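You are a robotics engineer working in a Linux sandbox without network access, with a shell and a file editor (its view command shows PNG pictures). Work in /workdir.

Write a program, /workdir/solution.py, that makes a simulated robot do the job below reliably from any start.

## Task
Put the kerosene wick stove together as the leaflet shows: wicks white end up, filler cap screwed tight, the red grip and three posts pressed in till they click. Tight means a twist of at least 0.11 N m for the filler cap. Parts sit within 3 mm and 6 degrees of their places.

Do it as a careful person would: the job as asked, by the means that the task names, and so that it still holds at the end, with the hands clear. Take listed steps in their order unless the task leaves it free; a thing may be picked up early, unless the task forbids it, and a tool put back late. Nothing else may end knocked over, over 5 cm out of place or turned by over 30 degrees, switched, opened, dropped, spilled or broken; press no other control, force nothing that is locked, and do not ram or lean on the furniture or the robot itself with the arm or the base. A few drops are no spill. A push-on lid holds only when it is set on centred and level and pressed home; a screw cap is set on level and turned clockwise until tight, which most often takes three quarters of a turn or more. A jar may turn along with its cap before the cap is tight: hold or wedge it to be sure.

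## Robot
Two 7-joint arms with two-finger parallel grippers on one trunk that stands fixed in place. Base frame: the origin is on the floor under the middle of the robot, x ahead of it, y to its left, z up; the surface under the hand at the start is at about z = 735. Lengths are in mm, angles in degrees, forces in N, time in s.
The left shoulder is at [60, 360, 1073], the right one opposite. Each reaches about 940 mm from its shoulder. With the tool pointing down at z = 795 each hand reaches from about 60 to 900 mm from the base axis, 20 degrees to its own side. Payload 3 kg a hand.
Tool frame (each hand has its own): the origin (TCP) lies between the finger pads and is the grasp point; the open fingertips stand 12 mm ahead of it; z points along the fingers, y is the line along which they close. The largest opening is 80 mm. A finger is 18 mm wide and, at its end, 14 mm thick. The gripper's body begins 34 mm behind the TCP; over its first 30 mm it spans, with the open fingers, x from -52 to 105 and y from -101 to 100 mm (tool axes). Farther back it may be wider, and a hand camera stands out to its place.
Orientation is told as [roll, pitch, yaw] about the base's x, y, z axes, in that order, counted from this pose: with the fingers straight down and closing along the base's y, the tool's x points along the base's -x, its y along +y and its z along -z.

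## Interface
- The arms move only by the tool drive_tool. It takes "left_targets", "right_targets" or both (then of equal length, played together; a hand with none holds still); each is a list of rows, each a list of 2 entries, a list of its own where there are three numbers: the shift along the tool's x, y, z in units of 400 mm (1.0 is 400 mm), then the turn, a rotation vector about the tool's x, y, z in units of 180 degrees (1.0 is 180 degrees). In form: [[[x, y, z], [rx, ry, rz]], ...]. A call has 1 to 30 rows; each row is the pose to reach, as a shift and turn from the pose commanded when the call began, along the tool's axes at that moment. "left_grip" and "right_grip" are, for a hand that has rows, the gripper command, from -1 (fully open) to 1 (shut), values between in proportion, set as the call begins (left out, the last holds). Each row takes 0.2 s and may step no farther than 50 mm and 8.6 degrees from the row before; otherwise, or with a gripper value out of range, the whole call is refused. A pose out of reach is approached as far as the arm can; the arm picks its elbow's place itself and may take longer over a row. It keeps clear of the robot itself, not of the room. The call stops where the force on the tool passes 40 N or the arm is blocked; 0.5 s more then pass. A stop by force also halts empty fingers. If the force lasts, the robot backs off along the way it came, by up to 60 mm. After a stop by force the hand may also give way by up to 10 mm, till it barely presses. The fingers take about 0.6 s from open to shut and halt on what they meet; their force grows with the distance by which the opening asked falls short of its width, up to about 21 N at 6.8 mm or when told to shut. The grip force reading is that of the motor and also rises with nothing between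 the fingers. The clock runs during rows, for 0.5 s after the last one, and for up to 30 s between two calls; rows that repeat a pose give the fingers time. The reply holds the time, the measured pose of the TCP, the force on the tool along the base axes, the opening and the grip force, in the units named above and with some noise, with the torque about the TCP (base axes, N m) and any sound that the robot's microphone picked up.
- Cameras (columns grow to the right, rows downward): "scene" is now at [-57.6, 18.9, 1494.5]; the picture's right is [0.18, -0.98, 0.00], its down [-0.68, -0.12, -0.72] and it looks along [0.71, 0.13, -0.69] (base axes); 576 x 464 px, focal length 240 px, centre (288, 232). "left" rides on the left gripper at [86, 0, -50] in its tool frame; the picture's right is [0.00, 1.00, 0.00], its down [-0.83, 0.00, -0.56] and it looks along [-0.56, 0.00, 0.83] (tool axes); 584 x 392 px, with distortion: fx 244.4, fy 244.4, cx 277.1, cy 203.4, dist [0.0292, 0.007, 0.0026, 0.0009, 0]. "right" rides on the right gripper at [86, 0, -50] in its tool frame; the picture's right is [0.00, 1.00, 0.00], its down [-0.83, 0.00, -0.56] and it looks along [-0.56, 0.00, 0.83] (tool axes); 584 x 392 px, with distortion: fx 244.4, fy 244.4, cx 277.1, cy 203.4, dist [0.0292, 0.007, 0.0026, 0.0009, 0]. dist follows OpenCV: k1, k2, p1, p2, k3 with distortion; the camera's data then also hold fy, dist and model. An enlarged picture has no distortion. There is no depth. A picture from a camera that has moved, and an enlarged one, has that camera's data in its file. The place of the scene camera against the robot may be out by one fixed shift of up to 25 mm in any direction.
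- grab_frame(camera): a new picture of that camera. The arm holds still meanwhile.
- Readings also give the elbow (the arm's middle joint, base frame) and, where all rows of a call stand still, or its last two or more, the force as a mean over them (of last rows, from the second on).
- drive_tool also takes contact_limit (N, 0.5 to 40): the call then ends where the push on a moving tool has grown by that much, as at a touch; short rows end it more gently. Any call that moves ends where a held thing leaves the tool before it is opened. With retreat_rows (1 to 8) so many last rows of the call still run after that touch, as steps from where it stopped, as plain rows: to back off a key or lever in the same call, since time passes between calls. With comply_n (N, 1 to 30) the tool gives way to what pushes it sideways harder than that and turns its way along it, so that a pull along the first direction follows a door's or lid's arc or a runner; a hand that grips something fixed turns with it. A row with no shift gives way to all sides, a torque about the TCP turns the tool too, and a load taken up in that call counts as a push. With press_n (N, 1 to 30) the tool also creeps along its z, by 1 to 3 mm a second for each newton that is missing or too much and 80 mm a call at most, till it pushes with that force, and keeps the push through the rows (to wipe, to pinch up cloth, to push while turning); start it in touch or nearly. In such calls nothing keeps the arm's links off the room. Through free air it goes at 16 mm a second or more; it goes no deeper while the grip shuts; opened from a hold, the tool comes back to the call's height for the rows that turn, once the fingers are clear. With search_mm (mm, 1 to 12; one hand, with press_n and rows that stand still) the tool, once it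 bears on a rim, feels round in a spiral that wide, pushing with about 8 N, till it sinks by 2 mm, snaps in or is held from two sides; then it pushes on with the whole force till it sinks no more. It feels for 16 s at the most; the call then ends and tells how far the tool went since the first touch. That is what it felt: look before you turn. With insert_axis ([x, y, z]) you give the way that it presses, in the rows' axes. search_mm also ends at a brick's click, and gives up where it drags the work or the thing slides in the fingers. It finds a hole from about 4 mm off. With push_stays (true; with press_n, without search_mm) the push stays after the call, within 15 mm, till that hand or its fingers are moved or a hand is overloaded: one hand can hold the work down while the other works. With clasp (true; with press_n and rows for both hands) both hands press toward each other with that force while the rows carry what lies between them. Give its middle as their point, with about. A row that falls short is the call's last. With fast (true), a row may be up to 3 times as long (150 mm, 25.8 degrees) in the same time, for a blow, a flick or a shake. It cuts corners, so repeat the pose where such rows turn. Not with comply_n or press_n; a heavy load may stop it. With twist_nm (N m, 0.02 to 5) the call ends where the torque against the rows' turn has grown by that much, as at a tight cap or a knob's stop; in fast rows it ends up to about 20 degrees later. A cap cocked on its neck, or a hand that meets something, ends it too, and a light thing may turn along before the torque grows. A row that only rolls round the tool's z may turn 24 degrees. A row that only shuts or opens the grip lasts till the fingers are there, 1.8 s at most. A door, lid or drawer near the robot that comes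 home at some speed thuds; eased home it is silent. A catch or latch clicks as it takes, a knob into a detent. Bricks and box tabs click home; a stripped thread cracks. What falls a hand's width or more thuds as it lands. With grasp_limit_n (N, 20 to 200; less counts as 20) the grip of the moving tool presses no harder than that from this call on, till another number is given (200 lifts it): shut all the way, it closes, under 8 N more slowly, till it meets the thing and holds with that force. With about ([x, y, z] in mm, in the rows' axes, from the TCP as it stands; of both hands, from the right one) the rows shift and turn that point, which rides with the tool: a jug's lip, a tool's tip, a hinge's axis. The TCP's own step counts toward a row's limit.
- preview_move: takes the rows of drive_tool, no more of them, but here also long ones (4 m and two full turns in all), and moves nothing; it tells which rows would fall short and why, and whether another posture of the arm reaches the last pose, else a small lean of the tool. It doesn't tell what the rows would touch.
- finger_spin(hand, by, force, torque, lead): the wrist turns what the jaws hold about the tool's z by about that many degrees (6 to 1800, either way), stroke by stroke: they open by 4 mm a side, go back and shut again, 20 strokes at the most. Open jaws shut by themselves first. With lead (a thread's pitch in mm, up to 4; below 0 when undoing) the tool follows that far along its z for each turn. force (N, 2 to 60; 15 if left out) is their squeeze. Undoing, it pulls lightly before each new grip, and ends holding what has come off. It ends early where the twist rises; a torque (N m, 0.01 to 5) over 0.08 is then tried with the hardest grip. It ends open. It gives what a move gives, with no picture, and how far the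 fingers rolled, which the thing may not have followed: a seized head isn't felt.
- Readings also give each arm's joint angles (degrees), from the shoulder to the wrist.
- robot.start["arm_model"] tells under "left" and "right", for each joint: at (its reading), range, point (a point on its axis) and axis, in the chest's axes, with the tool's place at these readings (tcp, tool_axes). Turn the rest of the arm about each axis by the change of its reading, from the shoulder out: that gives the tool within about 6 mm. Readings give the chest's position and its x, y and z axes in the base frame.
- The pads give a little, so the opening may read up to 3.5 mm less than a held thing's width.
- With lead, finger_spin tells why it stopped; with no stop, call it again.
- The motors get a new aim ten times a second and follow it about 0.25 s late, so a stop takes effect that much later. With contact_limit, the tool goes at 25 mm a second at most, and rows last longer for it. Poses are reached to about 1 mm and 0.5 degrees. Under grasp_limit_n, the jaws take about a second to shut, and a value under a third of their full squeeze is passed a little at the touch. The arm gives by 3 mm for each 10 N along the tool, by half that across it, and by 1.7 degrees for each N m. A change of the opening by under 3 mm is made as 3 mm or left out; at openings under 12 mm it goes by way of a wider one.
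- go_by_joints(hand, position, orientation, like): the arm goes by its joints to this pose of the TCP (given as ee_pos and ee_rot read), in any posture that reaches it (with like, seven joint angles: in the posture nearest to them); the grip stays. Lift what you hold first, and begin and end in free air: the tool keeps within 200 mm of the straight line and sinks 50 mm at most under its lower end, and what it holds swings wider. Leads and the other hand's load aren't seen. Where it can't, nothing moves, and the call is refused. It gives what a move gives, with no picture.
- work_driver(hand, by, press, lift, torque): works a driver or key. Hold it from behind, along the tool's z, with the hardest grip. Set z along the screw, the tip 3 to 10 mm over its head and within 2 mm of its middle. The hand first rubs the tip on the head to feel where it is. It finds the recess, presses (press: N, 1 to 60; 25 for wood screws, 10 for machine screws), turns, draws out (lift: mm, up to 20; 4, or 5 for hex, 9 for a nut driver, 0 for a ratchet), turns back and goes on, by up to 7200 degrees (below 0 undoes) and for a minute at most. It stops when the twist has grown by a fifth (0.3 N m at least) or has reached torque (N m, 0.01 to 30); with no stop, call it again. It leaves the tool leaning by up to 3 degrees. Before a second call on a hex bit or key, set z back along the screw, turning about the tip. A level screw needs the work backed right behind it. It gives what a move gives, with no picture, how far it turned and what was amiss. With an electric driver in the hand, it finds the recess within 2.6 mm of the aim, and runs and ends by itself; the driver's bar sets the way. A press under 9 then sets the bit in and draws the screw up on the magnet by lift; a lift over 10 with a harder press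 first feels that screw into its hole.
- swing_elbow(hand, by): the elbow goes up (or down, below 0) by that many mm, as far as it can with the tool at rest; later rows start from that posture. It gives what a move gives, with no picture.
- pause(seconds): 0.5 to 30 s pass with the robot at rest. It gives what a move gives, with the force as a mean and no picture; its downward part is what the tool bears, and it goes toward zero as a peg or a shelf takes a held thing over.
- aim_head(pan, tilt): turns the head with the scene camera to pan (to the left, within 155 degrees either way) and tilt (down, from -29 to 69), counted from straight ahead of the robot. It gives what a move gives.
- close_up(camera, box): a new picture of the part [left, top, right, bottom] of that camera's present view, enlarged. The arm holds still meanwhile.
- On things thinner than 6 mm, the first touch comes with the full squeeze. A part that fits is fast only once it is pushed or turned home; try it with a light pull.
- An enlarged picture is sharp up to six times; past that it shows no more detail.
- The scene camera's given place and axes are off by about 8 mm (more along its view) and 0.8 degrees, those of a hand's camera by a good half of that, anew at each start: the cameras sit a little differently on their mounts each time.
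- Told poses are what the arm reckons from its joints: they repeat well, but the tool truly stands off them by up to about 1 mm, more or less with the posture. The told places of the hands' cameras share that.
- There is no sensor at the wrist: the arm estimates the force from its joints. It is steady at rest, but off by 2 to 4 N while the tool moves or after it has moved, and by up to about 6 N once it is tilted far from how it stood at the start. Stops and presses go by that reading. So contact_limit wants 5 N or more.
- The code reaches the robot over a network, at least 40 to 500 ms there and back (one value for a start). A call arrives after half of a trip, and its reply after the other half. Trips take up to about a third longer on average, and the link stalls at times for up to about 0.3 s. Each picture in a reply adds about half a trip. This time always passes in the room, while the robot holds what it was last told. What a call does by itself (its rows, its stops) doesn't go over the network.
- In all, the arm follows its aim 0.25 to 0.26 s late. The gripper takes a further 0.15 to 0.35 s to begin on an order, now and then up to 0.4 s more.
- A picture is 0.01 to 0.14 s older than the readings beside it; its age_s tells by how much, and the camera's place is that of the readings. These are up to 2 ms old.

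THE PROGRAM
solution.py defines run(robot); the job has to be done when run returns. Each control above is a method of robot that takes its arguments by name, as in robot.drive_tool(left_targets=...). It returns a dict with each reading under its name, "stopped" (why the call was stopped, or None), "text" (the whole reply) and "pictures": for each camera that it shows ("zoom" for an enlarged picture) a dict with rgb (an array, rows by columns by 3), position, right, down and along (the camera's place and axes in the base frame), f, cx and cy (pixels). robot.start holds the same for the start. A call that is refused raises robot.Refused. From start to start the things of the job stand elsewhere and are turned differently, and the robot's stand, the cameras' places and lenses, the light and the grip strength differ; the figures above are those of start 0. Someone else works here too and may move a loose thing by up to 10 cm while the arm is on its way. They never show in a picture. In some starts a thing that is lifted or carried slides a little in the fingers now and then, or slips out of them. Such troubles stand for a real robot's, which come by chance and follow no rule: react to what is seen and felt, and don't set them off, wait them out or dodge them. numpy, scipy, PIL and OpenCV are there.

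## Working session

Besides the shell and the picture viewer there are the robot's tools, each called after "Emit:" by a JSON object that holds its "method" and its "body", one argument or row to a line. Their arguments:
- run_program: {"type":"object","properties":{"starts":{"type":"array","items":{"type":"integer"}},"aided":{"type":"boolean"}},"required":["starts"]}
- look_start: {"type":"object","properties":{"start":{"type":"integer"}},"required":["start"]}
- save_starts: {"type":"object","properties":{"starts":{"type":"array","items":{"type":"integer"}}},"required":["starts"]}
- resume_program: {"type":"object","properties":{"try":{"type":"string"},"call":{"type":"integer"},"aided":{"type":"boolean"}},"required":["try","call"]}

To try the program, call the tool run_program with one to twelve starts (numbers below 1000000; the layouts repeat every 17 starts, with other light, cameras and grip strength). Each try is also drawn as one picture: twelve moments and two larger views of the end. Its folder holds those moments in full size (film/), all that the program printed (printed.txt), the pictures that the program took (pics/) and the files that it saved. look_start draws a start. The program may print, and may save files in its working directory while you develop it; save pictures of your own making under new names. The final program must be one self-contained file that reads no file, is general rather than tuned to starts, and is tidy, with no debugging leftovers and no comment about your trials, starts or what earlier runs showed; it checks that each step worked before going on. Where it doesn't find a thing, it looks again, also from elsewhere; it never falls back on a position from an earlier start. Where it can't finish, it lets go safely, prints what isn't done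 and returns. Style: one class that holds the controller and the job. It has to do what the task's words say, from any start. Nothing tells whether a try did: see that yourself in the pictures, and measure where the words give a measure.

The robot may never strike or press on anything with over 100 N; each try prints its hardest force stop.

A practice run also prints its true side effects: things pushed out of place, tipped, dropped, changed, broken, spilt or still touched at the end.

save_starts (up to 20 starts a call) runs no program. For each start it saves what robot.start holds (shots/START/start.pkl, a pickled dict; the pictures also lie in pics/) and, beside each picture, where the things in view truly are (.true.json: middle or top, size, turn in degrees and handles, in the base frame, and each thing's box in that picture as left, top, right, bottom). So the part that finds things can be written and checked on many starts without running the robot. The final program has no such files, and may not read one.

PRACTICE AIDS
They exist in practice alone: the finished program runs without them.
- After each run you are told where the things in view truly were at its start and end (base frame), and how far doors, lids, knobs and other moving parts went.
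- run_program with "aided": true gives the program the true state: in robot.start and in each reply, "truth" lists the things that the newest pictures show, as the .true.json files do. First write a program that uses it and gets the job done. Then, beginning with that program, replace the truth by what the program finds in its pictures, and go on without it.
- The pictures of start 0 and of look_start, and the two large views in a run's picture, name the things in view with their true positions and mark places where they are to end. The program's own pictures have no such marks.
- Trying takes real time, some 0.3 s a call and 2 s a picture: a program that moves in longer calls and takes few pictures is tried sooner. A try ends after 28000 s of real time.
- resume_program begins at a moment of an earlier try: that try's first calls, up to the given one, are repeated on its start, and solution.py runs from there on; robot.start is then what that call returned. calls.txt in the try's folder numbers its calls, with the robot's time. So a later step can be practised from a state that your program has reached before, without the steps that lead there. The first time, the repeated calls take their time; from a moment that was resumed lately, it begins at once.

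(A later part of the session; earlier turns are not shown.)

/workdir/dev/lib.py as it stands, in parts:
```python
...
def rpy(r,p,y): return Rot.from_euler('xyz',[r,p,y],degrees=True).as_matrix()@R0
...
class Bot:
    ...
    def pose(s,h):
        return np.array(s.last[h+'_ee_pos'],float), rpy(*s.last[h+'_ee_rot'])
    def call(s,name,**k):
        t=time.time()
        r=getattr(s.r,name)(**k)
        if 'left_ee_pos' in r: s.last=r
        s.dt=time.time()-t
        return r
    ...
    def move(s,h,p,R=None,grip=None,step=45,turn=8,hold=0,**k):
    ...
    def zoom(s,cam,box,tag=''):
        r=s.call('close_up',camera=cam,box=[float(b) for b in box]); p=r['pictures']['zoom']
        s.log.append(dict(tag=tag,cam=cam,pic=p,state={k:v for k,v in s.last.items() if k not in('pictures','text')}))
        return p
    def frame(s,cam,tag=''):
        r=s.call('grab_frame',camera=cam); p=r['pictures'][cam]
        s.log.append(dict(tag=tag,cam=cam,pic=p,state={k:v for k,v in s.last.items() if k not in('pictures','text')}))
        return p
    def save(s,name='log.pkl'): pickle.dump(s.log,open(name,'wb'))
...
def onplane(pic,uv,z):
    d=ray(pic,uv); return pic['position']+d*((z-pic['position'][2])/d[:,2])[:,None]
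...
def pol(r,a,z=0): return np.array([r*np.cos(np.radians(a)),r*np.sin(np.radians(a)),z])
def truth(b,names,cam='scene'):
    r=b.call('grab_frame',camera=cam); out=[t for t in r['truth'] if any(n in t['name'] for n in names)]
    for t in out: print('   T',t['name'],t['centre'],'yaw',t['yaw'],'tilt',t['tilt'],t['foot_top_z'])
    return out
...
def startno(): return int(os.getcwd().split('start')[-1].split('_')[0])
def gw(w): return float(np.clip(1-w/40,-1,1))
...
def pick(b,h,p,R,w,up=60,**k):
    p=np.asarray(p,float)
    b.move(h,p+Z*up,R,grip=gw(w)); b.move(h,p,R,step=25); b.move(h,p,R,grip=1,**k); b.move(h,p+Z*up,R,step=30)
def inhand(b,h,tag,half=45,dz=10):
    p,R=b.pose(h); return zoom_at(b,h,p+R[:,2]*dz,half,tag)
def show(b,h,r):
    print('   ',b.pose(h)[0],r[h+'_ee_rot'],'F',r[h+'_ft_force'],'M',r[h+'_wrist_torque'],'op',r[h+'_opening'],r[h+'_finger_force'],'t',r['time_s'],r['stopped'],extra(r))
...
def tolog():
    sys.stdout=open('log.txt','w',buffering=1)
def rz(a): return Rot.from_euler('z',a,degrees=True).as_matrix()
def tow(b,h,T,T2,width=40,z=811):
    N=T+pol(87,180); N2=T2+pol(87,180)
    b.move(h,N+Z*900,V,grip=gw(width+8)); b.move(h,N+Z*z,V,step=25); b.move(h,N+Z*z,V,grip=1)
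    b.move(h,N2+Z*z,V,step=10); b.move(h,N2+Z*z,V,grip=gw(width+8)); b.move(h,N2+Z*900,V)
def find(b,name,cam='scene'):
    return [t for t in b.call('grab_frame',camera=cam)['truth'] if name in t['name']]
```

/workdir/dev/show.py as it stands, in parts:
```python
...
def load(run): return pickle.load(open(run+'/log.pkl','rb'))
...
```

View /workdir/tmp/a.png

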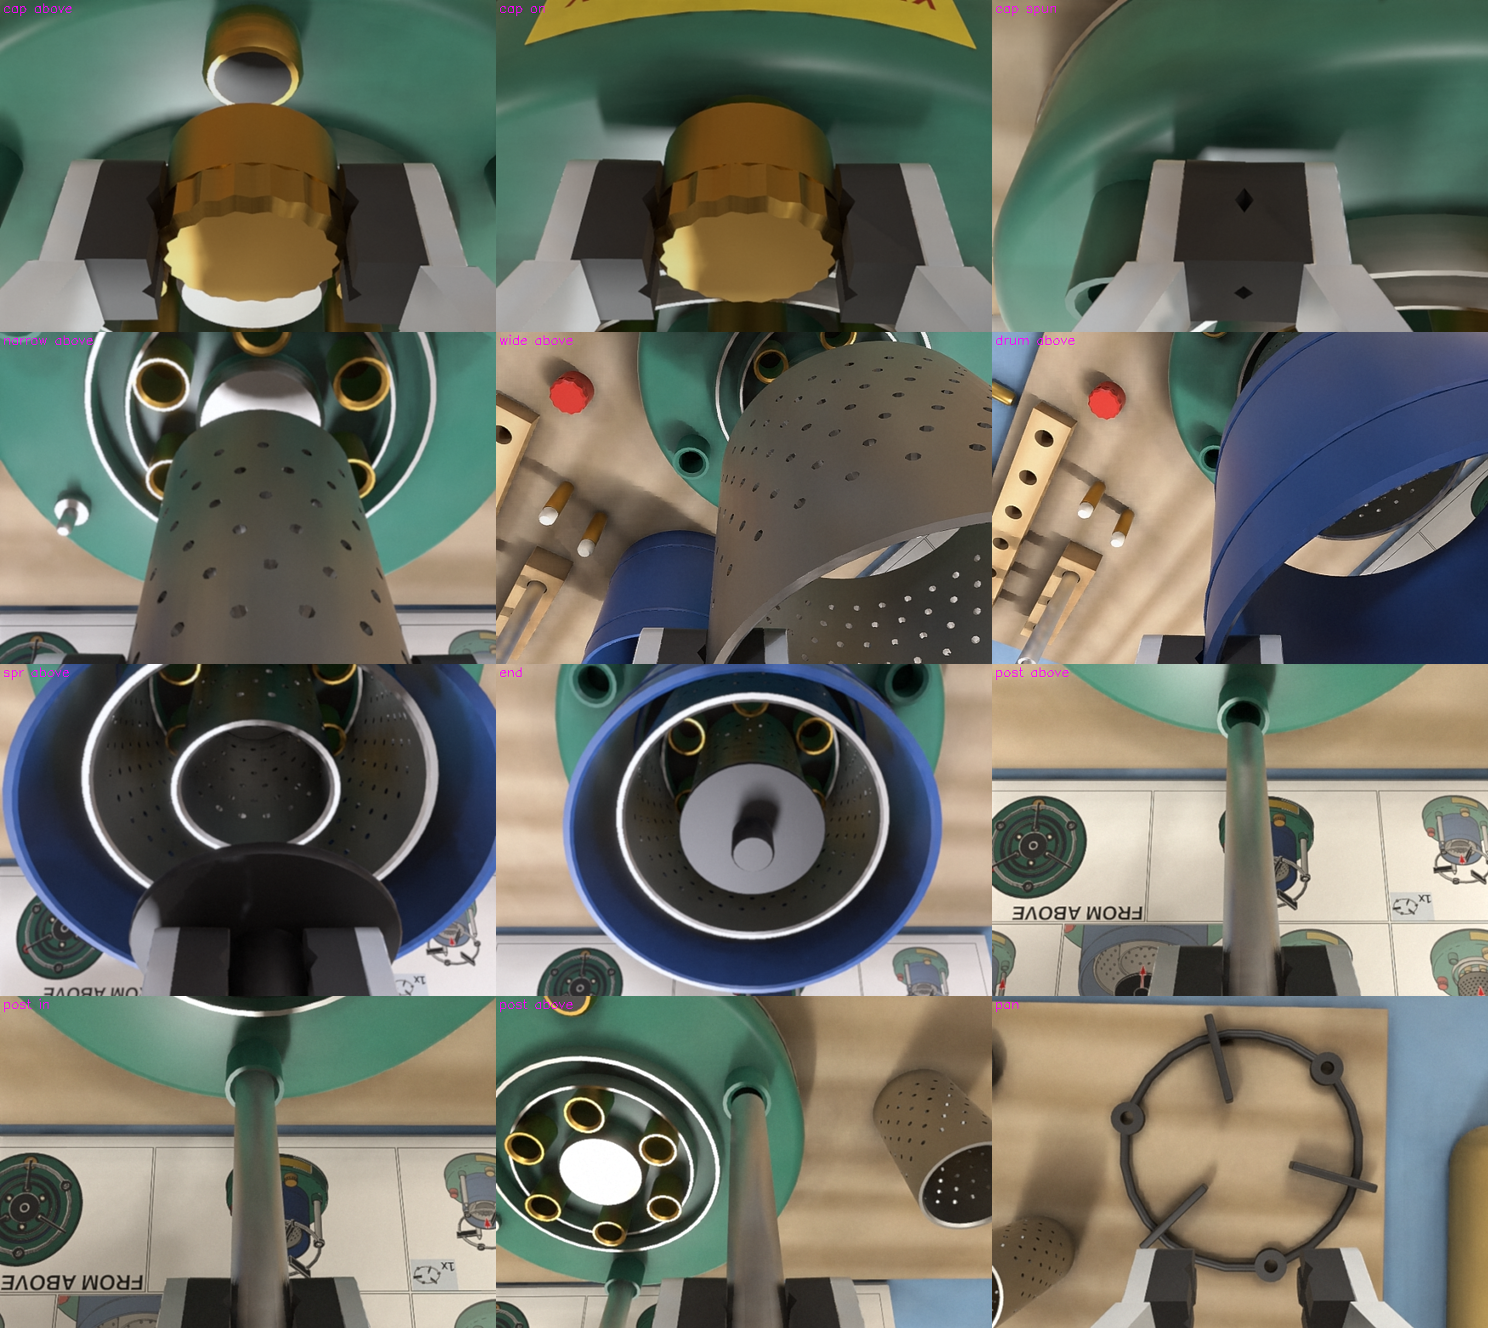

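```bash
cd /workdir; python3 - <<'E'
import sys; sys.path.insert(0,'dev')
from show import *
C=load('runs/010_start60'); p=C[-1]['pic']
def f(pts,z): return onplane(p,(np.array(pts)-[992,996])/.85,z)
E=f([(1127,1117),(1326,1068),(1270,1266)],755); c=E.mean(0); print(c)
for P in (E,f([(1228,1100),(1292,1165),(1204,1187)],769),f([(1209,1016),(1377,1189),(1143,1245)],769)):
    d=P-c; print(np.hypot(d[:,0],d[:,1]).round(1),np.degrees(np.arctan2(d[:,1],d[:,0])).round(1))
E
cat > solution.py <<'E'
import sys,os
sys.path.insert(0,'/workdir/dev')
from lib import *
def run(robot):
    tolog()
    b=Bot(robot); h='left'; v=(startno()//17)%4
    try: job(b,v)
    finally: b.save()
def job(b,v):
    h='left'
    T=np.array([809.6,90.2,0])
    b.move('right',[450,-450,1030],V)
    pick(b,h,[627,130,764.5+2.5],V,45,up=100); inhand(b,h,'cap')
    N=T+pol(87,180)
    b.move(h,N+Z*835,V); inhand(b,h,'cap above')
    r=b.move(h,N+Z*805,V,contact_limit=6,step=3); inhand(b,h,'cap on'); truth(b,['cap','tank'],h)
    if v==0:
        for k in range(2):
            r=b.call('finger_spin',hand=h,by=720,force=20,torque=0.16,lead=3); show(b,h,r); b.cmd[h]=b.pose(h)
            inhand(b,h,'cap spun'); truth(b,['cap','tank'],h)
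    else:
        for k in range(7):
            p,R=b.cmd[h]
            r=b.move(h,p,R@rz(120 if v<3 else 60),turn=(12,12,6,6)[v],press_n=(5,5,8,12)[v],twist_nm=(.16,.16,.25,.4)[v]); show(b,h,r)
            truth(b,['cap','tank'],h)
            p,R=b.cmd[h]; r2=b.call('pause',seconds=0.5); show(b,h,r2); b.move(h,p,R,grip=gw(38)); show(b,h,b.last)
            if r['stopped'] and k>1: break
            b.move(h,p,V,turn=22); b.move(h,p,V,grip=1)
    b.move(h,b.pose(h)[0]+Z*70,V,grip=gw(45)); inhand(b,h,'cap done',45,70); truth(b,['cap','tank'],h)
    c=np.array(find(b,'cap',h)[0]['centre']); print(c)
    if np.hypot(*(c-N)[:2])>4: return
    T2=np.array([740,115,0])
    tow(b,h,T,T2,30,z=821); truth(b,['cap','tank','grip'],h)
    pick(b,h,[636,-2,766.5+1],rpy(0,0,-45),40,up=110); inhand(b,h,'grip')
    S=T2+pol(87,-60)+[0,(0,1.5,0,-1.5)[v],0]; R=rpy(0,0,-60)
    b.move(h,S+Z*870,R); b.move(h,S+Z*842,R); inhand(b,h,'grip above')
    if v!=2:
        r=b.move(h,S+Z*805,R,contact_limit=6,step=3); show(b,h,r); inhand(b,h,'grip touch'); truth(b,['grip','tank'],h)
        for f in (10,16,22,28):
            r=b.move(h,b.cmd[h][0],R,press_n=f,hold=8); show(b,h,r); inhand(b,h,'grip %d'%f); truth(b,['grip','tank'],h)
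    else:
        r=b.move(h,S+Z*805,R,contact_limit=25,step=2); show(b,h,r); inhand(b,h,'grip in'); truth(b,['grip','tank'],h)
    p=b.cmd[h][0]
    r=b.move(h,p+Z*8,R,contact_limit=5,step=1); show(b,h,r); truth(b,['grip','tank'],h)
    b.move(h,p,R);b.move(h,p,R,grip=gw(40)); b.move(h,p+Z*60,R); inhand(b,h,'grip done',45,70); truth(b,['grip','tank'],h)
E
```

```text
[674.02030393 426.15909349 755.        ]
[82.9 82.5 83.2] [-105.3  135.1   15.1]
[34.3 34.9 34.5] [-164.3   74.8  -44.4]
[91.1 93.2 90.2] [-165.5   75.1  -45. ]
```

Emit:
{"method": "run_program", "body": {
  "starts": [9,26,43,60],
  "aided": true
}}

```text
start 9: the program ran to its end; ended at 142 s after 58 calls; force stops 1, the hardest at 40 N; side effects: none; picture: runs/011_start9/film.png
truly, at the start (base frame, mm): wick tube middle [660.0, -82.0, 770.0], turned -149.0 degrees; wick tube middle [549.0, -51.0, 741.0], turned -89.0 degrees; wick tube middle [694.0, -95.0, 770.0], turned -98.0 degrees; wick tube middle [566.0, -126.0, 758.0], turned -54.0 degrees; wick tube middle [578.0, -274.0, 770.0], turned -87.0 degrees; wick tube middle [585.0, -216.0, 770.0], turned -91.0 degrees; narrow pierced sleeve middle [757.0, 280.0, 789.0], turned -90.0 degrees; wide pierced sleeve middle [784.0, -306.0, 792.0], turned 147.0 degrees; burner drum middle [792.0, -125.0, 801.0], turned -90.0 degrees; flame spreader middle [625.0, 224.0, 760.0], turned 4.0 degrees; pan support middle [683.0, 425.0, 757.0], turned -75.0 degrees; filler cap middle [627.0, 130.0, 756.0], turned -90.0 degrees; wick raiser grip middle [636.0, -2.0, 757.0], turned -42.0 degrees; stove post middle [677.0, -175.0, 814.0], turned -90.0 degrees; stove post middle [677.0, -220.0, 814.0], turned -90.0 degrees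; stove post middle [677.0, -265.0, 814.0], turned -90.0 degrees
truly, at the end (base frame, mm): wick tube middle [660.0, -82.0, 770.0], turned -149.0 degrees; wick tube middle [549.0, -51.0, 741.0], turned -89.0 degrees; wick tube middle [694.0, -95.0, 770.0], turned -98.0 degrees; wick tube middle [566.0, -126.0, 758.0], turned -54.0 degrees; wick tube middle [578.0, -274.0, 770.0], turned -87.0 degrees; wick tube middle [585.0, -216.0, 770.0], turned -91.0 degrees; wide pierced sleeve middle [784.0, -306.0, 792.0], turned 147.0 degrees; burner drum middle [792.0, -125.0, 801.0], turned -90.0 degrees; flame spreader middle [625.0, 224.0, 760.0], turned 4.0 degrees; pan support middle [683.0, 425.0, 757.0], turned -75.0 degrees; filler cap middle [654.0, 113.0, 807.0], turned -90.0 degrees; wick raiser grip middle [641.0, 1.0, 757.0], turned -42.0 degrees; stove post middle [677.0, -175.0, 814.0], turned -90.0 degrees; stove post middle [677.0, -220.0, 814.0], turned -90.0 degrees; stove post middle [677.0, -265.0, 814.0], turned -90.0 degrees; stove tank middle [741.0, 113.0, 782.0], turned -90.0 degrees

start 26: the program ran to its end; ended at 45 s after 37 calls; force stops 0; side effects: none; picture: runs/011_start26/film.png
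truly, at the start (base frame, mm): wick tube middle [660.0, -82.0, 770.0], turned -149.0 degrees; wick tube middle [549.0, -51.0, 741.0], turned -89.0 degrees; wick tube middle [694.0, -95.0, 770.0], turned -98.0 degrees; wick tube middle [566.0, -126.0, 758.0], turned -54.0 degrees; wick tube middle [578.0, -274.0, 770.0], turned -87.0 degrees; wick tube middle [585.0, -216.0, 770.0], turned -91.0 degrees; narrow pierced sleeve middle [757.0, 280.0, 789.0], turned -90.0 degrees; wide pierced sleeve middle [784.0, -306.0, 792.0], turned 147.0 degrees; burner drum middle [792.0, -125.0, 801.0], turned -90.0 degrees; flame spreader middle [625.0, 224.0, 760.0], turned 4.0 degrees; pan support middle [683.0, 425.0, 757.0], turned -75.0 degrees; filler cap middle [627.0, 130.0, 756.0], turned -90.0 degrees; wick raiser grip middle [636.0, -2.0, 757.0], turned -42.0 degrees; stove post middle [677.0, -175.0, 814.0], turned -90.0 degrees; stove post middle [677.0, -220.0, 814.0], turned -90.0 degrees; stove post middle [677.0, -265.0, 814.0], turned -90.0 degrees
truly, at the end (base frame, mm): wick tube middle [660.0, -82.0, 770.0], turned -149.0 degrees; wick tube middle [549.0, -51.0, 741.0], turned -89.0 degrees; wick tube middle [694.0, -95.0, 770.0], turned -98.0 degrees; wick tube middle [566.0, -126.0, 758.0], turned -54.0 degrees; wick tube middle [578.0, -274.0, 770.0], turned -88.0 degrees; wick tube middle [585.0, -216.0, 770.0], turned -91.0 degrees; narrow pierced sleeve middle [757.0, 280.0, 789.0], turned -90.0 degrees; wide pierced sleeve middle [784.0, -306.0, 792.0], turned 147.0 degrees; burner drum middle [792.0, -125.0, 801.0], turned -90.0 degrees; flame spreader middle [625.0, 224.0, 760.0], turned 4.0 degrees; pan support middle [683.0, 425.0, 757.0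], turned -75.0 degrees; filler cap middle [732.0, 95.0, 810.0], turned -52.0 degrees; wick raiser grip middle [636.0, -2.0, 757.0], turned -42.0 degrees; stove post middle [677.0, -175.0, 814.0], turned -90.0 degrees; stove post middle [677.0, -220.0, 814.0], turned -90.0 degrees; stove post middle [677.0, -265.0, 814.0], turned -90.0 degrees

start 43: the program ran to its end; ended at 48 s after 31 calls; force stops 0; side effects: none; picture: runs/011_start43/film.png
truly, at the start (base frame, mm): wick tube middle [660.0, -82.0, 770.0], turned -149.0 degrees; wick tube middle [549.0, -51.0, 741.0], turned -89.0 degrees; wick tube middle [694.0, -95.0, 770.0], turned -98.0 degrees; wick tube middle [566.0, -126.0, 758.0], turned -54.0 degrees; wick tube middle [578.0, -274.0, 770.0], turned -87.0 degrees; wick tube middle [585.0, -216.0, 770.0], turned -91.0 degrees; narrow pierced sleeve middle [757.0, 280.0, 789.0], turned -90.0 degrees; wide pierced sleeve middle [784.0, -306.0, 792.0], turned 147.0 degrees; burner drum middle [792.0, -125.0, 801.0], turned -90.0 degrees; flame spreader middle [625.0, 224.0, 760.0], turned 4.0 degrees; pan support middle [683.0, 425.0, 757.0], turned -75.0 degrees; filler cap middle [627.0, 130.0, 756.0], turned -90.0 degrees; wick raiser grip middle [636.0, -2.0, 757.0], turned -42.0 degrees; stove post middle [677.0, -175.0, 814.0], turned -90.0 degrees; stove post middle [677.0, -220.0, 814.0], turned -90.0 degrees; stove post middle [677.0, -265.0, 814.0], turned -90.0 degrees
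truly, at the end (base frame, mm): wick tube middle [660.0, -82.0, 770.0], turned -149.0 degrees; wick tube middle [549.0, -51.0, 741.0], turned -89.0 degrees; wick tube middle [694.0, -95.0, 770.0], turned -98.0 degrees; wick tube middle [566.0, -126.0, 758.0], turned -54.0 degrees; wick tube middle [578.0, -274.0, 770.0], turned -88.0 degrees; wick tube middle [585.0, -216.0, 770.0], turned -91.0 degrees; narrow pierced sleeve middle [757.0, 280.0, 789.0], turned -90.0 degrees; wide pierced sleeve middle [784.0, -306.0, 792.0], turned 147.0 degrees; burner drum middle [792.0, -125.0, 801.0], turned -90.0 degrees; flame spreader middle [625.0, 224.0, 760.0], turned 4.0 degrees; pan support middle [683.0, 425.0, 757.0], turned -75.0 degrees; filler cap middle [729.0, 91.0, 810.0], turned 33.0 degrees; wick raiser grip middle [636.0, -2.0, 757.0], turned -42.0 degrees; stove post middle [677.0, -175.0, 814.0], turned -90.0 degrees; stove post middle [677.0, -220.0, 814.0], turned -90.0 degrees; stove post middle [677.0, -265.0, 814.0], turned -90.0 degrees

start 60: the program ran to its end; ended at 39 s after 31 calls; force stops 0; side effects: none; picture: runs/011_start60/film.png
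truly, at the start (base frame, mm): wick tube middle [660.0, -82.0, 770.0], turned -149.0 degrees; wick tube middle [549.0, -51.0, 741.0], turned -89.0 degrees; wick tube middle [694.0, -95.0, 770.0], turned -98.0 degrees; wick tube middle [566.0, -126.0, 758.0], turned -54.0 degrees; wick tube middle [578.0, -274.0, 770.0], turned -87.0 degrees; wick tube middle [585.0, -216.0, 770.0], turned -91.0 degrees; narrow pierced sleeve middle [757.0, 280.0, 789.0], turned -90.0 degrees; wide pierced sleeve middle [784.0, -306.0, 792.0], turned 147.0 degrees; burner drum middle [792.0, -125.0, 801.0], turned -90.0 degrees; flame spreader middle [625.0, 224.0, 760.0], turned 4.0 degrees; pan support middle [683.0, 425.0, 757.0], turned -75.0 degrees; filler cap middle [627.0, 130.0, 756.0], turned -90.0 degrees; wick raiser grip middle [636.0, -2.0, 757.0], turned -42.0 degrees; stove post middle [677.0, -175.0, 814.0], turned -90.0 degrees; stove post middle [677.0, -220.0, 814.0], turned -90.0 degrees; stove post middle [677.0, -265.0, 814.0], turned -90.0 degrees
truly, at the end (base frame, mm): wick tube middle [660.0, -82.0, 770.0], turned -149.0 degrees; wick tube middle [549.0, -51.0, 741.0], turned -89.0 degrees; wick tube middle [694.0, -95.0, 770.0], turned -98.0 degrees; wick tube middle [566.0, -126.0, 758.0], turned -54.0 degrees; wick tube middle [578.0, -274.0, 770.0], turned -87.0 degrees; wick tube middle [585.0, -216.0, 770.0], turned -91.0 degrees; narrow pierced sleeve middle [757.0, 280.0, 789.0], turned -90.0 degrees; wide pierced sleeve middle [784.0, -306.0, 792.0], turned 147.0 degrees; burner drum middle [792.0, -125.0, 801.0], turned -90.0 degrees; flame spreader middle [625.0, 224.0, 760.0], turned 4.0 degrees; pan support middle [683.0, 425.0, 757.0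], turned -75.0 degrees; filler cap middle [729.0, 94.0, 811.0], turned 106.0 degrees; wick raiser grip middle [636.0, -2.0, 757.0], turned -42.0 degrees; stove post middle [677.0, -175.0, 814.0], turned -90.0 degrees; stove post middle [677.0, -220.0, 814.0], turned -90.0 degrees; stove post middle [677.0, -265.0, 814.0], turned -90.0 degrees
```

```bash
cd /workdir; cat > dev/lg.sh <<'E'
#!/bin/bash
for d in "$@"; do echo == $d; grep -v "^move.*t [0-9.]*  $" $d/log.txt | grep -v "^move.*stopped" | sed -e 's/; the commanded pose.*\(got\|one\)//' -e 's/stopped in row \([0-9]*\) ([a-z]* hand): the /stop\1 /' -e 's/on the tool changed by as much as was asked//' | cut -c1-250; done
E
chmod +x dev/lg.sh; dev/lg.sh runs/011_start*
```

```text
== runs/011_start26
   T filler cap [722.0, 90.0, 811.0] yaw -90.0 tilt 0 [803.0, 820.0]
    [722.3  89.9 822.3] [0.0, 0.2, -120.0] F [-3.4, 3.2, 4.8] M [-0.2, 0.23, 0.06] op 27.9 35.9 t 16.4 None 
   T filler cap [722.0, 90.0, 811.0] yaw 150.0 tilt 0 [802.0, 820.0]
    [722.3  89.9 822.3] [0.0, 0.2, -119.9] F [-3.4, 3.4, 4.5] M [-0.21, 0.23, 0.05] op 27.9 36.1 t 17.8 None 
    [722.3  90.  822.3] [0.0, 0.2, -119.9] F [1.0, 2.3, 0.2] M [-0.2, 0.22, 0.08] op 38.0 0.1 t 19.3 None 
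    [722.9  89.6 819.8] [0.0, 0.0, -20.3] F [2.0, 2.3, -2.1] M [-0.21, 0.2, 0.1] op 27.5 35.8 t 23.7 stop4 torque grew by the amount asked 
   T filler cap [722.0, 90.0, 811.0] yaw 130.0 tilt 0 [802.0, 820.0]
    [722.9  89.6 819.8] [0.0, 0.0, -20.4] F [1.8, 1.9, -1.7] M [-0.21, 0.2, 0.11] op 27.5 36.4 t 25.1 None 
    [722.9  89.6 819.8] [0.0, 0.0, -20.4] F [1.4, 1.5, -2.3] M [-0.2, 0.15, 0.11] op 37.6 0.0 t 26.1 None 
    [721.7  88.5 818.9] [0.2, -0.1, -120.2] F [-2.5, -0.7, 4.5] M [0.13, 0.24, 0.09] op 27.7 36.0 t 30.9 None 
   T filler cap [722.0, 90.0, 810.0] yaw 10.0 tilt 0 [802.0, 819.0]
    [721.8  88.5 818.9] [0.1, -0.1, -120.2] F [-3.4, -0.4, 4.9] M [0.16, 0.18, 0.11] op 27.7 35.6 t 32.3 None 
    [721.2  88.4 818.9] [0.0, -0.1, -120.2] F [-1.5, 0.7, -0.3] M [0.01, 0.01, 0.04] op 37.6 0.1 t 34.0 None 
    [724.6  91.6 816.1] [0.1, 0.0, -61.6] F [1.8, 0.0, -0.3] M [0.0, -0.01, 0.0] op 27.7 35.7 t 39.6 stop6 torque grew by the amount asked 
   T filler cap [726.0, 90.0, 810.0] yaw -52.0 tilt 0 [801.0, 819.0]
    [724.6  91.6 816.1] [0.1, 0.0, -61.5] F [2.8, -1.4, -0.4] M [0.01, 0.01, 0.04] op 27.7 35.6 t 41.0 None 
    [724.   91.2 816.2] [0.0, 0.0, -61.7] F [0.2, -1.7, 0.2] M [-0.02, 0.21, -0.17] op 37.4 0.0 t 42.1 None 
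   T filler cap [732.0, 95.0, 810.0] yaw -52.0 tilt 0 [801.0, 819.0]
[732.  95. 810.]
== runs/011_start43
   T filler cap [722.0, 90.0, 811.0] yaw -90.0 tilt 0 [803.0, 820.0]
    [723.3  91.4 821.7] [0.0, 0.2, -119.9] F [-1.9, 2.1, 8.5] M [-0.11, 0.12, 0.05] op 28.2 29.4 t 20.0 None 
   T filler cap [722.0, 90.0, 811.0] yaw 150.0 tilt 0 [802.0, 820.0]
    [723.3  91.4 821.7] [0.0, 0.2, -119.9] F [-2.2, 2.1, 8.2] M [-0.11, 0.1, 0.05] op 28.2 28.8 t 21.9 None 
    [723.3  91.4 821.7] [0.0, 0.1, -119.9] F [-0.8, -0.8, 0.9] M [-0.14, 0.07, 0.07] op 38.1 0.1 t 23.6 None 
    [722.4  90.9 816.7] [0.1, 0.1, -54.3] F [-1.5, 2.0, 1.6] M [0.02, -0.02, 0.0] op 27.7 29.4 t 30.3 stop11 torque grew by the amount asked 
   T filler cap [722.0, 90.0, 811.0] yaw 91.0 tilt 0 [802.0, 819.0]
    [722.4  90.9 816.7] [0.2, 0.0, -54.3] F [-1.7, 1.9, 1.2] M [0.02, -0.04, -0.01] op 27.7 28.6 t 32.2 None 
    [722.1  89.6 817.2] [0.2, 0.0, -54.3] F [-1.8, -0.2, 1.6] M [-0.01, 0.1, -0.07] op 37.4 0.1 t 33.5 None 
    [724.5  93.5 816. ] [0.1, -0.1, -60.2] F [-0.3, -1.2, 0.8] M [0.04, 0.04, 0.01] op 28.2 28.6 t 40.0 stop12 torque grew by the amount asked 
   T filler cap [726.0, 90.0, 810.0] yaw 33.0 tilt 0 [802.0, 819.0]
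    [724.5  93.5 816. ] [0.3, -0.1, -60.3] F [-0.8, -1.3, 0.9] M [0.07, -0.03, 0.0] op 28.2 29.0 t 41.9 None 
    [724.2  93.  816. ] [0.3, -0.1, -60.2] F [-2.7, -2.5, 0.8] M [0.12, 0.11, 0.01] op 37.8 0.1 t 43.4 None 
   T filler cap [729.0, 91.0, 810.0] yaw 33.0 tilt 0 [802.0, 819.0]
[729.  91. 810.]
== runs/011_start60
   T filler cap [722.0, 90.0, 811.0] yaw -90.0 tilt 0 [803.0, 820.0]
    [721.9  89.6 821.8] [0.1, -0.2, -59.9] F [-5.5, 2.4, 11.1] M [0.03, 0.08, 0.12] op 28.1 37.5 t 15.4 None 
   T filler cap [722.0, 90.0, 811.0] yaw -150.0 tilt 0 [802.0, 820.0]
    [722.   89.6 821.8] [0.3, -0.3, -60.0] F [-5.3, 2.4, 10.7] M [0.03, 0.01, 0.14] op 28.1 37.3 t 16.8 None 
    [721.9  89.6 821.8] [0.3, -0.3, -60.0] F [0.0, 0.4, -0.3] M [-0.05, 0.02, 0.15] op 38.0 0.0 t 18.6 None 
    [721.4  89.  815.1] [-0.1, 0.3, -54.1] F [1.0, -2.7, 0.8] M [0.0, 0.43, 0.09] op 27.3 37.1 t 24.0 stop10 torque grew by the amount asked 
   T filler cap [722.0, 89.0, 811.0] yaw 162.0 tilt 0 [802.0, 820.0]
    [721.4  89.6 815.4] [-0.2, 0.4, -54.2] F [-3.6, -0.6, 2.3] M [0.03, -0.1, -0.08] op 27.3 36.7 t 25.4 None 
    [720.5  89.1 815.2] [-0.4, 0.4, -54.5] F [-0.6, -0.9, 1.0] M [-0.04, 0.27, -0.1] op 38.0 0.0 t 27.3 None 
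    [724.   92.7 815. ] [0.4, -0.2, -58.9] F [0.7, 2.1, 1.5] M [-0.21, 0.1, 0.07] op 28.1 36.8 t 33.1 stop10 torque grew by the amount asked 
   T filler cap [726.0, 90.0, 811.0] yaw 106.0 tilt 0 [802.0, 820.0]
    [724.   92.7 815. ] [0.4, -0.2, -58.9] F [2.5, 0.9, 0.0] M [-0.12, 0.04, 0.12] op 28.1 37.1 t 34.6 None 
    [723.4  91.7 815.2] [0.3, -0.2, -59.2] F [-1.1, -1.4, 0.5] M [-0.1, 0.06, 0.11] op 37.7 0.0 t 35.9 None 
   T filler cap [729.0, 94.0, 811.0] yaw 106.0 tilt 0 [802.0, 820.0]
[729.  94. 811.]
== runs/011_start9
   T filler cap [722.0, 90.0, 811.0] yaw -90.0 tilt 0 [803.0, 820.0]
    [722.5  89.8 819.2] [-0.5, 0.0, 179.5] F [-0.5, 1.3, -0.3] M [-0.12, 0.08, 0.2] op 44.4 0.0 t 55.2 None fingers rolled: 720.0 | strokes: 5
   T filler cap [722.0, 90.0, 808.0] yaw -90.0 tilt 0 [800.0, 817.0]
    [722.5  90.3 819.3] [0.0, -0.1, -135.1] F [0.0, 1.1, -0.1] M [-0.28, 0.18, 0.01] op 43.8 0.1 t 94.2 the twist at the wrist rose to the torque asked for fingers rolled: 362.0 | strokes: 4
   T filler cap [722.0, 91.0, 807.0] yaw -90.0 tilt 0 [798.0, 816.0]
   T filler cap [722.0, 91.0, 807.0] yaw -90.0 tilt 0 [798.0, 816.0]
[722.  91. 807.]
   T filler cap [653.0, 115.0, 807.0] yaw -90.0 tilt 0 [798.0, 816.0]
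   T wick raiser grip [636.0, -2.0, 757.0] yaw -42.0 tilt 0 [747.0, 766.0]
move left [636.   -2.  877.5] [  0.   0. -45.] err [ 1.3  0.7 -0.9] [-0.    0.28  0.2 ] F [-0.9, 0.1, 0.0] op 0.0 t 115.3  stops so far: 1, the hardest at 40 N
move left [783.5  39.7 870. ] [  0.   0. -60.] err [ 0.4  0.7 -1. ] [-0.11  0.4  -0.1 ] F [-0.6, 0.9, 1.4] op 0.0 t 117.1  stops so far: 1, the hardest at 40 N
move left [783.5  39.7 842. ] [  0.   0. -60.] err [ 0.3  0.6 -1.7] [-0.01  0.22  0.  ] F [-1.1, 0.7, -0.1] op 0.0 t 118.3  stops so far: 1, the hardest at 40 N
    [784.6  40.  825.2] [-0.2, 0.1, -60.0] F [-0.8, 0.9, 1.1] M [-0.12, -0.11, -0.06] op 0.0 23.1 t 121.0 stop8 force  stops so far: 1, the hardest at 40 N
   T wick raiser grip [641.0, 1.0, 757.0] yaw -42.0 tilt 0 [747.0, 766.0]
move left [784.6  40.  825.2] [  0.   0. -60.] err [ 0.4 -0.3  0. ] [-0.21 -0.24  0.  ] F [-0.1, 0.1, 9.8] op 0.0 t 124.1  stops so far: 1, the hardest at 40 N
    [785.   39.7 825.2] [0.1, -0.3, -60.0] F [-0.1, 0.1, 9.8] M [-0.04, -0.1, -0.06] op 0.0 23.2 t 124.1 None stops so far: 1, the hardest at 40 N
   T wick raiser grip [641.0, 1.0, 757.0] yaw -42.0 tilt 0 [747.0, 766.0]
move left [785.   39.7 825.2] [  0.   0. -60.] err [0. 0. 0.] [-0.3  -0.29  0.  ] F [-3.5, 1.5, 16.4] op 0.0 t 127.3  stops so far: 1, the hardest at 40 N
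    [785.   39.7 825.2] [0.1, -0.4, -60.0] F [-3.5, 1.5, 16.4] M [-0.03, -0.05, -0.05] op 0.0 23.1 t 127.3 None stops so far: 1, the hardest at 40 N
   T wick raiser grip [641.0, 1.0, 757.0] yaw -42.0 tilt 0 [747.0, 766.0]
move left [785.   39.7 825.2] [  0.   0. -60.] err [ 0.2  0.2 -0.2] [0.04 0.14 0.1 ] F [-6.7, 3.0, 21.2] op 0.0 t 130.4  stops so far: 1, the hardest at 40 N
    [785.2  39.9 825. ] [-0.1, 0.1, -59.9] F [-6.7, 3.0, 21.2] M [-0.1, -0.04, -0.04] op 0.0 23.7 t 130.4 None stops so far: 1, the hardest at 40 N
   T wick raiser grip [641.0, 1.0, 757.0] yaw -42.0 tilt 0 [747.0, 766.0]
move left [785.2  39.9 825. ] [  0.   0. -60.] err [ 0.3 -0.1 -0.1] [-0.05  0.09  0.1 ] F [-11.6, 5.1, 28.8] op 0.0 t 133.6  stops so far: 1, the hardest at 40 N
    [785.5  39.8 824.9] [-0.1, 0.0, -59.9] F [-11.6, 5.1, 28.8] M [-0.06, 0.03, -0.03] op 0.0 23.0 t 133.6 None stops so far: 1, the hardest at 40 N
   T wick raiser grip [641.0, 1.0, 757.0] yaw -42.0 tilt 0 [747.0, 766.0]
move left [785.5  39.8 832.9] [  0.   0. -60.] err [ 0.2 -0.1 -7.9] [0.04 0.14 0.1 ] F [-4.1, 1.4, 15.9] op 0.0 t 136.5  stops so far: 1, the hardest at 40 N
    [785.7  39.7 825. ] [-0.1, 0.1, -59.9] F [-4.1, 1.4, 15.9] M [-0.07, -0.08, -0.03] op 0.0 23.1 t 136.5 None stops so far: 1, the hardest at 40 N
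   T wick raiser grip [641.0, 1.0, 757.0] yaw -42.0 tilt 0 [747.0, 766.0]
move left [785.5  39.8 824.9] [  0.   0. -60.] err [ 0.2 -0.1  0. ] [-0.04 -0.14  0.1 ] F [-8.4, 4.6, 28.2] op 0.0 t 137.8  stops so far: 1, the hardest at 40 N
move left [785.5  39.8 824.9] [  0.   0. -60.] err [1.2 0.3 0.2] [-0.09 -0.05  0.1 ] F [0.1, 0.9, 1.1] op 39.9 t 140.1  stops so far: 1, the hardest at 40 N
move left [785.5  39.8 884.9] [  0.   0. -60.] err [ -1.5   0.4 -18. ] [0.45 0.03 0.1 ] F [-0.8, 1.6, 0.2] op 39.9 t 141.2  stops so far: 1, the hardest at 40 N
   T wick raiser grip [641.0, 1.0, 757.0] yaw -42.0 tilt 0 [747.0, 766.0]
```

```bash
cd /workdir; sed -n 14,30p runs/011_start9/calls.txt; cat > solution.py <<'E'
import sys,os
sys.path.insert(0,'/workdir/dev')
from lib import *
def run(robot):
    tolog()
    b=Bot(robot); h='left'
    try: (job9 if startno()==9 else job60)(b)
    finally: b.save()
def job9(b):
    h='left'; T2=np.array([740.5,115,0]); N=T2+pol(87,180)
    b.move(h,N+Z*900,V,grip=gw(40)); b.move(h,N+Z*820.5,V,step=20)
    for tq in (.16,.22,.3):
        r=b.call('finger_spin',hand=h,by=60,force=20,torque=tq,lead=1.5); show(b,h,r); b.cmd[h]=b.pose(h); truth(b,['cap','tank'],h)
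    b.move(h,b.pose(h)[0]+Z*80,b.pose(h)[1]); b.move(h,b.pose(h)[0],V)
    c=np.array(find(b,'cap',h)[0]['centre']); T2=np.array([c[0]+87,c[1],0])
    pick(b,h,[636,-2,766.5+3],rpy(0,0,45),40,up=110); inhand(b,h,'grip')
    S=T2+pol(87,-60); R=rpy(0,0,-60)
    b.move(h,S+Z*870,R); b.move(h,S+Z*842,R); inhand(b,h,'grip above')
    r=b.move(h,S+Z*805,R,contact_limit=6,step=3); show(b,h,r); inhand(b,h,'grip touch'); truth(b,['grip','tank'],h)
    for f in (10,16,22,28):
        r=b.move(h,b.cmd[h][0],R,press_n=f,hold=8); show(b,h,r); inhand(b,h,'grip %d'%f); truth(b,['grip','tank'],h)
    p=b.cmd[h][0]
    r=b.move(h,p+Z*8,R,contact_limit=5,step=1); show(b,h,r); truth(b,['grip','tank'],h)
    b.move(h,p,R);b.move(h,p,R,grip=gw(40)); b.move(h,p+Z*60,R); inhand(b,h,'grip done',45,70); truth(b,['grip','tank'],h)
def job60(b):
    h='left'; C=np.array([683,425,0.]); T=np.array([762,100,0.])
    # press the unclicked post with closed fingertips
    b.move(h,[721,173,990],V,grip=1); b.move(h,[721,173,950],V)
    r=b.move(h,[721,173,935],V,contact_limit=6,step=3); show(b,h,r)
    r=b.move(h,b.cmd[h][0],V,press_n=24,hold=8); show(b,h,r); truth(b,['post','tank'],h)
    b.move(h,[721,173,990],V)
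    R=rpy(0,0,15); P=C+pol(46,195)
    b.move(h,P+Z*900,R)
    pick(b,h,P+Z*763,R,26,up=40); inhand(b,h,'pan',100,10); truth(b,['pan'],h)
    b.move(h,P+Z*980,R); truth(b,['pan'],h)
    P=T+pol(46,180); b.move(h,P+Z*980,V); truth(b,['pan','post'],h); b.move(h,P+Z*955,V); b.frame(h,'pan above'); b.zoom('scene',[230,130,360,240],'scene')
    r=b.move(h,P+Z*920,V,contact_limit=6,step=3); show(b,h,r); truth(b,['pan','post'],h); b.frame(h,'pan on')
    b.move(h,b.cmd[h][0],V,grip=gw(26)); b.move(h,P+Z*1030,V); truth(b,['pan','post'],h); b.frame(h,'end')
E
```

```text
14 55.7 s grab_frame
15 94.2 s finger_spin
16 94.4 s close_up
17 94.8 s grab_frame
18 99.0 s drive_tool
19 99.2 s close_up
20 99.5 s grab_frame
21 99.8 s grab_frame
22 101.3 s drive_tool
23 102.8 s drive_tool
24 104.2 s drive_tool
25 106.5 s drive_tool
26 107.6 s drive_tool
27 108.7 s drive_tool
28 108.9 s grab_frame
29 110.9 s drive_tool
30 112.6 s drive_tool
```

Emit:
{"method": "resume_program", "body": {
  "try": "010_start60",
  "call": 97,
  "aided": true
}}

```text
start 60: the program crashed; ended at 170 s after 12 calls; force stops 0; side effects: ws support is still touched; picture: runs/012_start60/film.png
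truly, at the start (base frame, mm): wick tube middle [660.0, -82.0, 770.0], turned -149.0 degrees; wick tube middle [549.0, -51.0, 741.0], turned -89.0 degrees; wick tube middle [694.0, -95.0, 770.0], turned -98.0 degrees; wick tube middle [566.0, -126.0, 758.0], turned -54.0 degrees; wick tube middle [578.0, -274.0, 770.0], turned -87.0 degrees; wick tube middle [585.0, -216.0, 770.0], turned -91.0 degrees; narrow pierced sleeve middle [757.0, 280.0, 789.0], turned -90.0 degrees; wide pierced sleeve middle [784.0, -306.0, 792.0], turned 147.0 degrees; burner drum middle [792.0, -125.0, 801.0], turned -90.0 degrees; flame spreader middle [625.0, 224.0, 760.0], turned 4.0 degrees; pan support middle [683.0, 425.0, 757.0], turned -75.0 degrees; filler cap middle [627.0, 130.0, 756.0], turned -90.0 degrees; wick raiser grip middle [636.0, -2.0, 757.0], turned -42.0 degrees; stove post middle [677.0, -175.0, 814.0], turned -90.0 degrees; stove post middle [677.0, -220.0, 814.0], turned -90.0 degrees; stove post middle [677.0, -265.0, 814.0], turned -90.0 degrees
truly, at the end (base frame, mm): wick tube middle [660.0, -82.0, 770.0], turned -149.0 degrees; wick tube middle [549.0, -51.0, 741.0], turned -89.0 degrees; wick tube middle [694.0, -95.0, 770.0], turned -98.0 degrees; wick tube middle [566.0, -126.0, 758.0], turned -54.0 degrees; wick tube middle [578.0, -274.0, 770.0], turned -88.0 degrees; wick tube middle [585.0, -216.0, 770.0], turned -91.0 degrees; narrow pierced sleeve middle [757.0, 280.0, 789.0], turned -90.0 degrees; wide pierced sleeve middle [784.0, -306.0, 792.0], turned 147.0 degrees; burner drum middle [792.0, -125.0, 801.0], turned -90.0 degrees; flame spreader middle [625.0, 224.0, 760.0], turned 3.0 degrees; pan support middle [683.0, 424.0, 797.0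], turned -75.0 degrees; filler cap middle [627.0, 130.0, 756.0], turned -90.0 degrees; wick raiser grip middle [636.0, -2.0, 757.0], turned -42.0 degrees; stove post middle [846.0, 99.0, 864.0], turned -90.0 degrees; stove post middle [721.0, 173.0, 864.0], turned -81.0 degrees; stove post middle [719.0, 28.0, 864.0], turned -90.0 degrees
Traceback (most recent call last):
  File "solution.py", line 7, in run
    try: (job9 if startno()==9 else job60)(b)
         ~~~~~~~~~~~~~~~~~~~~~~~~~~~~~~~~~^^^
  File "solution.py", line 34, in job60
    pick(b,h,P+Z*763,R,26,up=40); inhand(b,h,'pan',100,10); truth(b,['pan'],h)
                                  ~~~~~~^^^^^^^^^^^^^^^^^^
  File "/workdir/dev/lib.py", line 98, in inhand
    p,R=b.pose(h); return zoom_at(b,h,p+R[:,2]*dz,half,tag)
                          ~~~~~~~^^^^^^^^^^^^^^^^^^^^^^^^^^
  File "/workdir/dev/lib.py", line 74, in zoom_at
    return b.zoom(h,[u-w,v-hh,u+w,v+hh],tag)
           ~~~~~~^^^^^^^^^^^^^^^^^^^^^^^^^^^
  File "/workdir/dev/lib.py", line 41, in zoom
    r=s.call('close_up',camera=cam,box=[float(b) for b in box]); p=r['pictures']['zoom']
  File "/workdir/dev/lib.py", line 16, in call
    r=getattr(s.r,name)(**k)
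Refused: 464.0819438537344 is not a number from 0 to 392
```

```bash
cd /workdir; python3 - <<'E'
s=open('dev/lib.py').read()
s=s.replace("    return b.zoom(h,[u-w,v-hh,u+w,v+hh],tag)","    w=min(w,291); hh=w*392/584; u=np.clip(u,w,584-w); v=np.clip(v,hh,392-hh)\n    return b.zoom(h,[u-w,v-hh,u+w,v+hh],tag)")
open('dev/lib.py','w').write(s)
E
```

```text
(no output)
```

Emit:
{"method": "resume_program", "body": {
  "try": "010_start60",
  "call": 97,
  "aided": true
}}

```text
start 60: the program ran to its end; ended at 182 s after 27 calls; force stops 0; side effects: none; picture: runs/013_start60/film.png
truly, at the start (base frame, mm): wick tube middle [660.0, -82.0, 770.0], turned -149.0 degrees; wick tube middle [549.0, -51.0, 741.0], turned -89.0 degrees; wick tube middle [694.0, -95.0, 770.0], turned -98.0 degrees; wick tube middle [566.0, -126.0, 758.0], turned -54.0 degrees; wick tube middle [578.0, -274.0, 770.0], turned -87.0 degrees; wick tube middle [585.0, -216.0, 770.0], turned -91.0 degrees; narrow pierced sleeve middle [757.0, 280.0, 789.0], turned -90.0 degrees; wide pierced sleeve middle [784.0, -306.0, 792.0], turned 147.0 degrees; burner drum middle [792.0, -125.0, 801.0], turned -90.0 degrees; flame spreader middle [625.0, 224.0, 760.0], turned 4.0 degrees; pan support middle [683.0, 425.0, 757.0], turned -75.0 degrees; filler cap middle [627.0, 130.0, 756.0], turned -90.0 degrees; wick raiser grip middle [636.0, -2.0, 757.0], turned -42.0 degrees; stove post middle [677.0, -175.0, 814.0], turned -90.0 degrees; stove post middle [677.0, -220.0, 814.0], turned -90.0 degrees; stove post middle [677.0, -265.0, 814.0], turned -90.0 degrees
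truly, at the end (base frame, mm): wick tube middle [660.0, -82.0, 770.0], turned -149.0 degrees; wick tube middle [549.0, -51.0, 741.0], turned -89.0 degrees; wick tube middle [694.0, -95.0, 770.0], turned -98.0 degrees; wick tube middle [566.0, -126.0, 758.0], turned -54.0 degrees; wick tube middle [578.0, -274.0, 770.0], turned -88.0 degrees; wick tube middle [585.0, -216.0, 770.0], turned -91.0 degrees; narrow pierced sleeve middle [757.0, 280.0, 789.0], turned -90.0 degrees; wide pierced sleeve middle [784.0, -306.0, 792.0], turned 147.0 degrees; burner drum middle [792.0, -125.0, 801.0], turned -90.0 degrees; flame spreader middle [625.0, 224.0, 760.0], turned 3.0 degrees; pan support middle [763.0, 100.0, 929.0], turned -90.0 degrees; filler cap middle [627.0, 130.0, 756.0], turned -90.0 degrees; wick raiser grip middle [636.0, -2.0, 757.0], turned -42.0 degrees; stove post middle [846.0, 99.0, 864.0], turned -90.0 degrees; stove post middle [721.0, 173.0, 864.0], turned -81.0 degrees; stove post middle [719.0, 28.0, 864.0], turned -90.0 degrees
```

Emit:
{"method": "resume_program", "body": {
  "try": "011_start9",
  "call": 28,
  "aided": true
}}

```text
start 9: the program ran to its end; ended at 186 s after 41 calls; force stops 0; side effects: none; picture: runs/014_start9/film.png
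truly, at the start (base frame, mm): wick tube middle [660.0, -82.0, 770.0], turned -149.0 degrees; wick tube middle [549.0, -51.0, 741.0], turned -89.0 degrees; wick tube middle [694.0, -95.0, 770.0], turned -98.0 degrees; wick tube middle [566.0, -126.0, 758.0], turned -54.0 degrees; wick tube middle [578.0, -274.0, 770.0], turned -87.0 degrees; wick tube middle [585.0, -216.0, 770.0], turned -91.0 degrees; narrow pierced sleeve middle [757.0, 280.0, 789.0], turned -90.0 degrees; wide pierced sleeve middle [784.0, -306.0, 792.0], turned 147.0 degrees; burner drum middle [792.0, -125.0, 801.0], turned -90.0 degrees; flame spreader middle [625.0, 224.0, 760.0], turned 4.0 degrees; pan support middle [683.0, 425.0, 757.0], turned -75.0 degrees; filler cap middle [627.0, 130.0, 756.0], turned -90.0 degrees; wick raiser grip middle [636.0, -2.0, 757.0], turned -42.0 degrees; stove post middle [677.0, -175.0, 814.0], turned -90.0 degrees; stove post middle [677.0, -220.0, 814.0], turned -90.0 degrees; stove post middle [677.0, -265.0, 814.0], turned -90.0 degrees
truly, at the end (base frame, mm): wick tube middle [660.0, -82.0, 770.0], turned -149.0 degrees; wick tube middle [549.0, -51.0, 741.0], turned -89.0 degrees; wick tube middle [694.0, -95.0, 770.0], turned -98.0 degrees; wick tube middle [566.0, -126.0, 758.0], turned -54.0 degrees; wick tube middle [578.0, -274.0, 770.0], turned -87.0 degrees; wick tube middle [585.0, -216.0, 770.0], turned -91.0 degrees; wide pierced sleeve middle [784.0, -306.0, 792.0], turned 147.0 degrees; burner drum middle [792.0, -125.0, 801.0], turned -90.0 degrees; flame spreader middle [625.0, 224.0, 760.0], turned 4.0 degrees; pan support middle [683.0, 425.0, 757.0], turned -75.0 degrees; filler cap middle [654.0, 114.0, 807.0], turned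 -90.0 degrees; wick raiser grip middle [785.0, 38.0, 811.0], turned -144.0 degrees; stove post middle [677.0, -175.0, 814.0], turned -90.0 degrees; stove post middle [677.0, -220.0, 814.0], turned -90.0 degrees; stove post middle [677.0, -265.0, 814.0], turned -90.0 degrees; stove tank middle [741.0, 114.0, 782.0], turned -90.0 degrees
```

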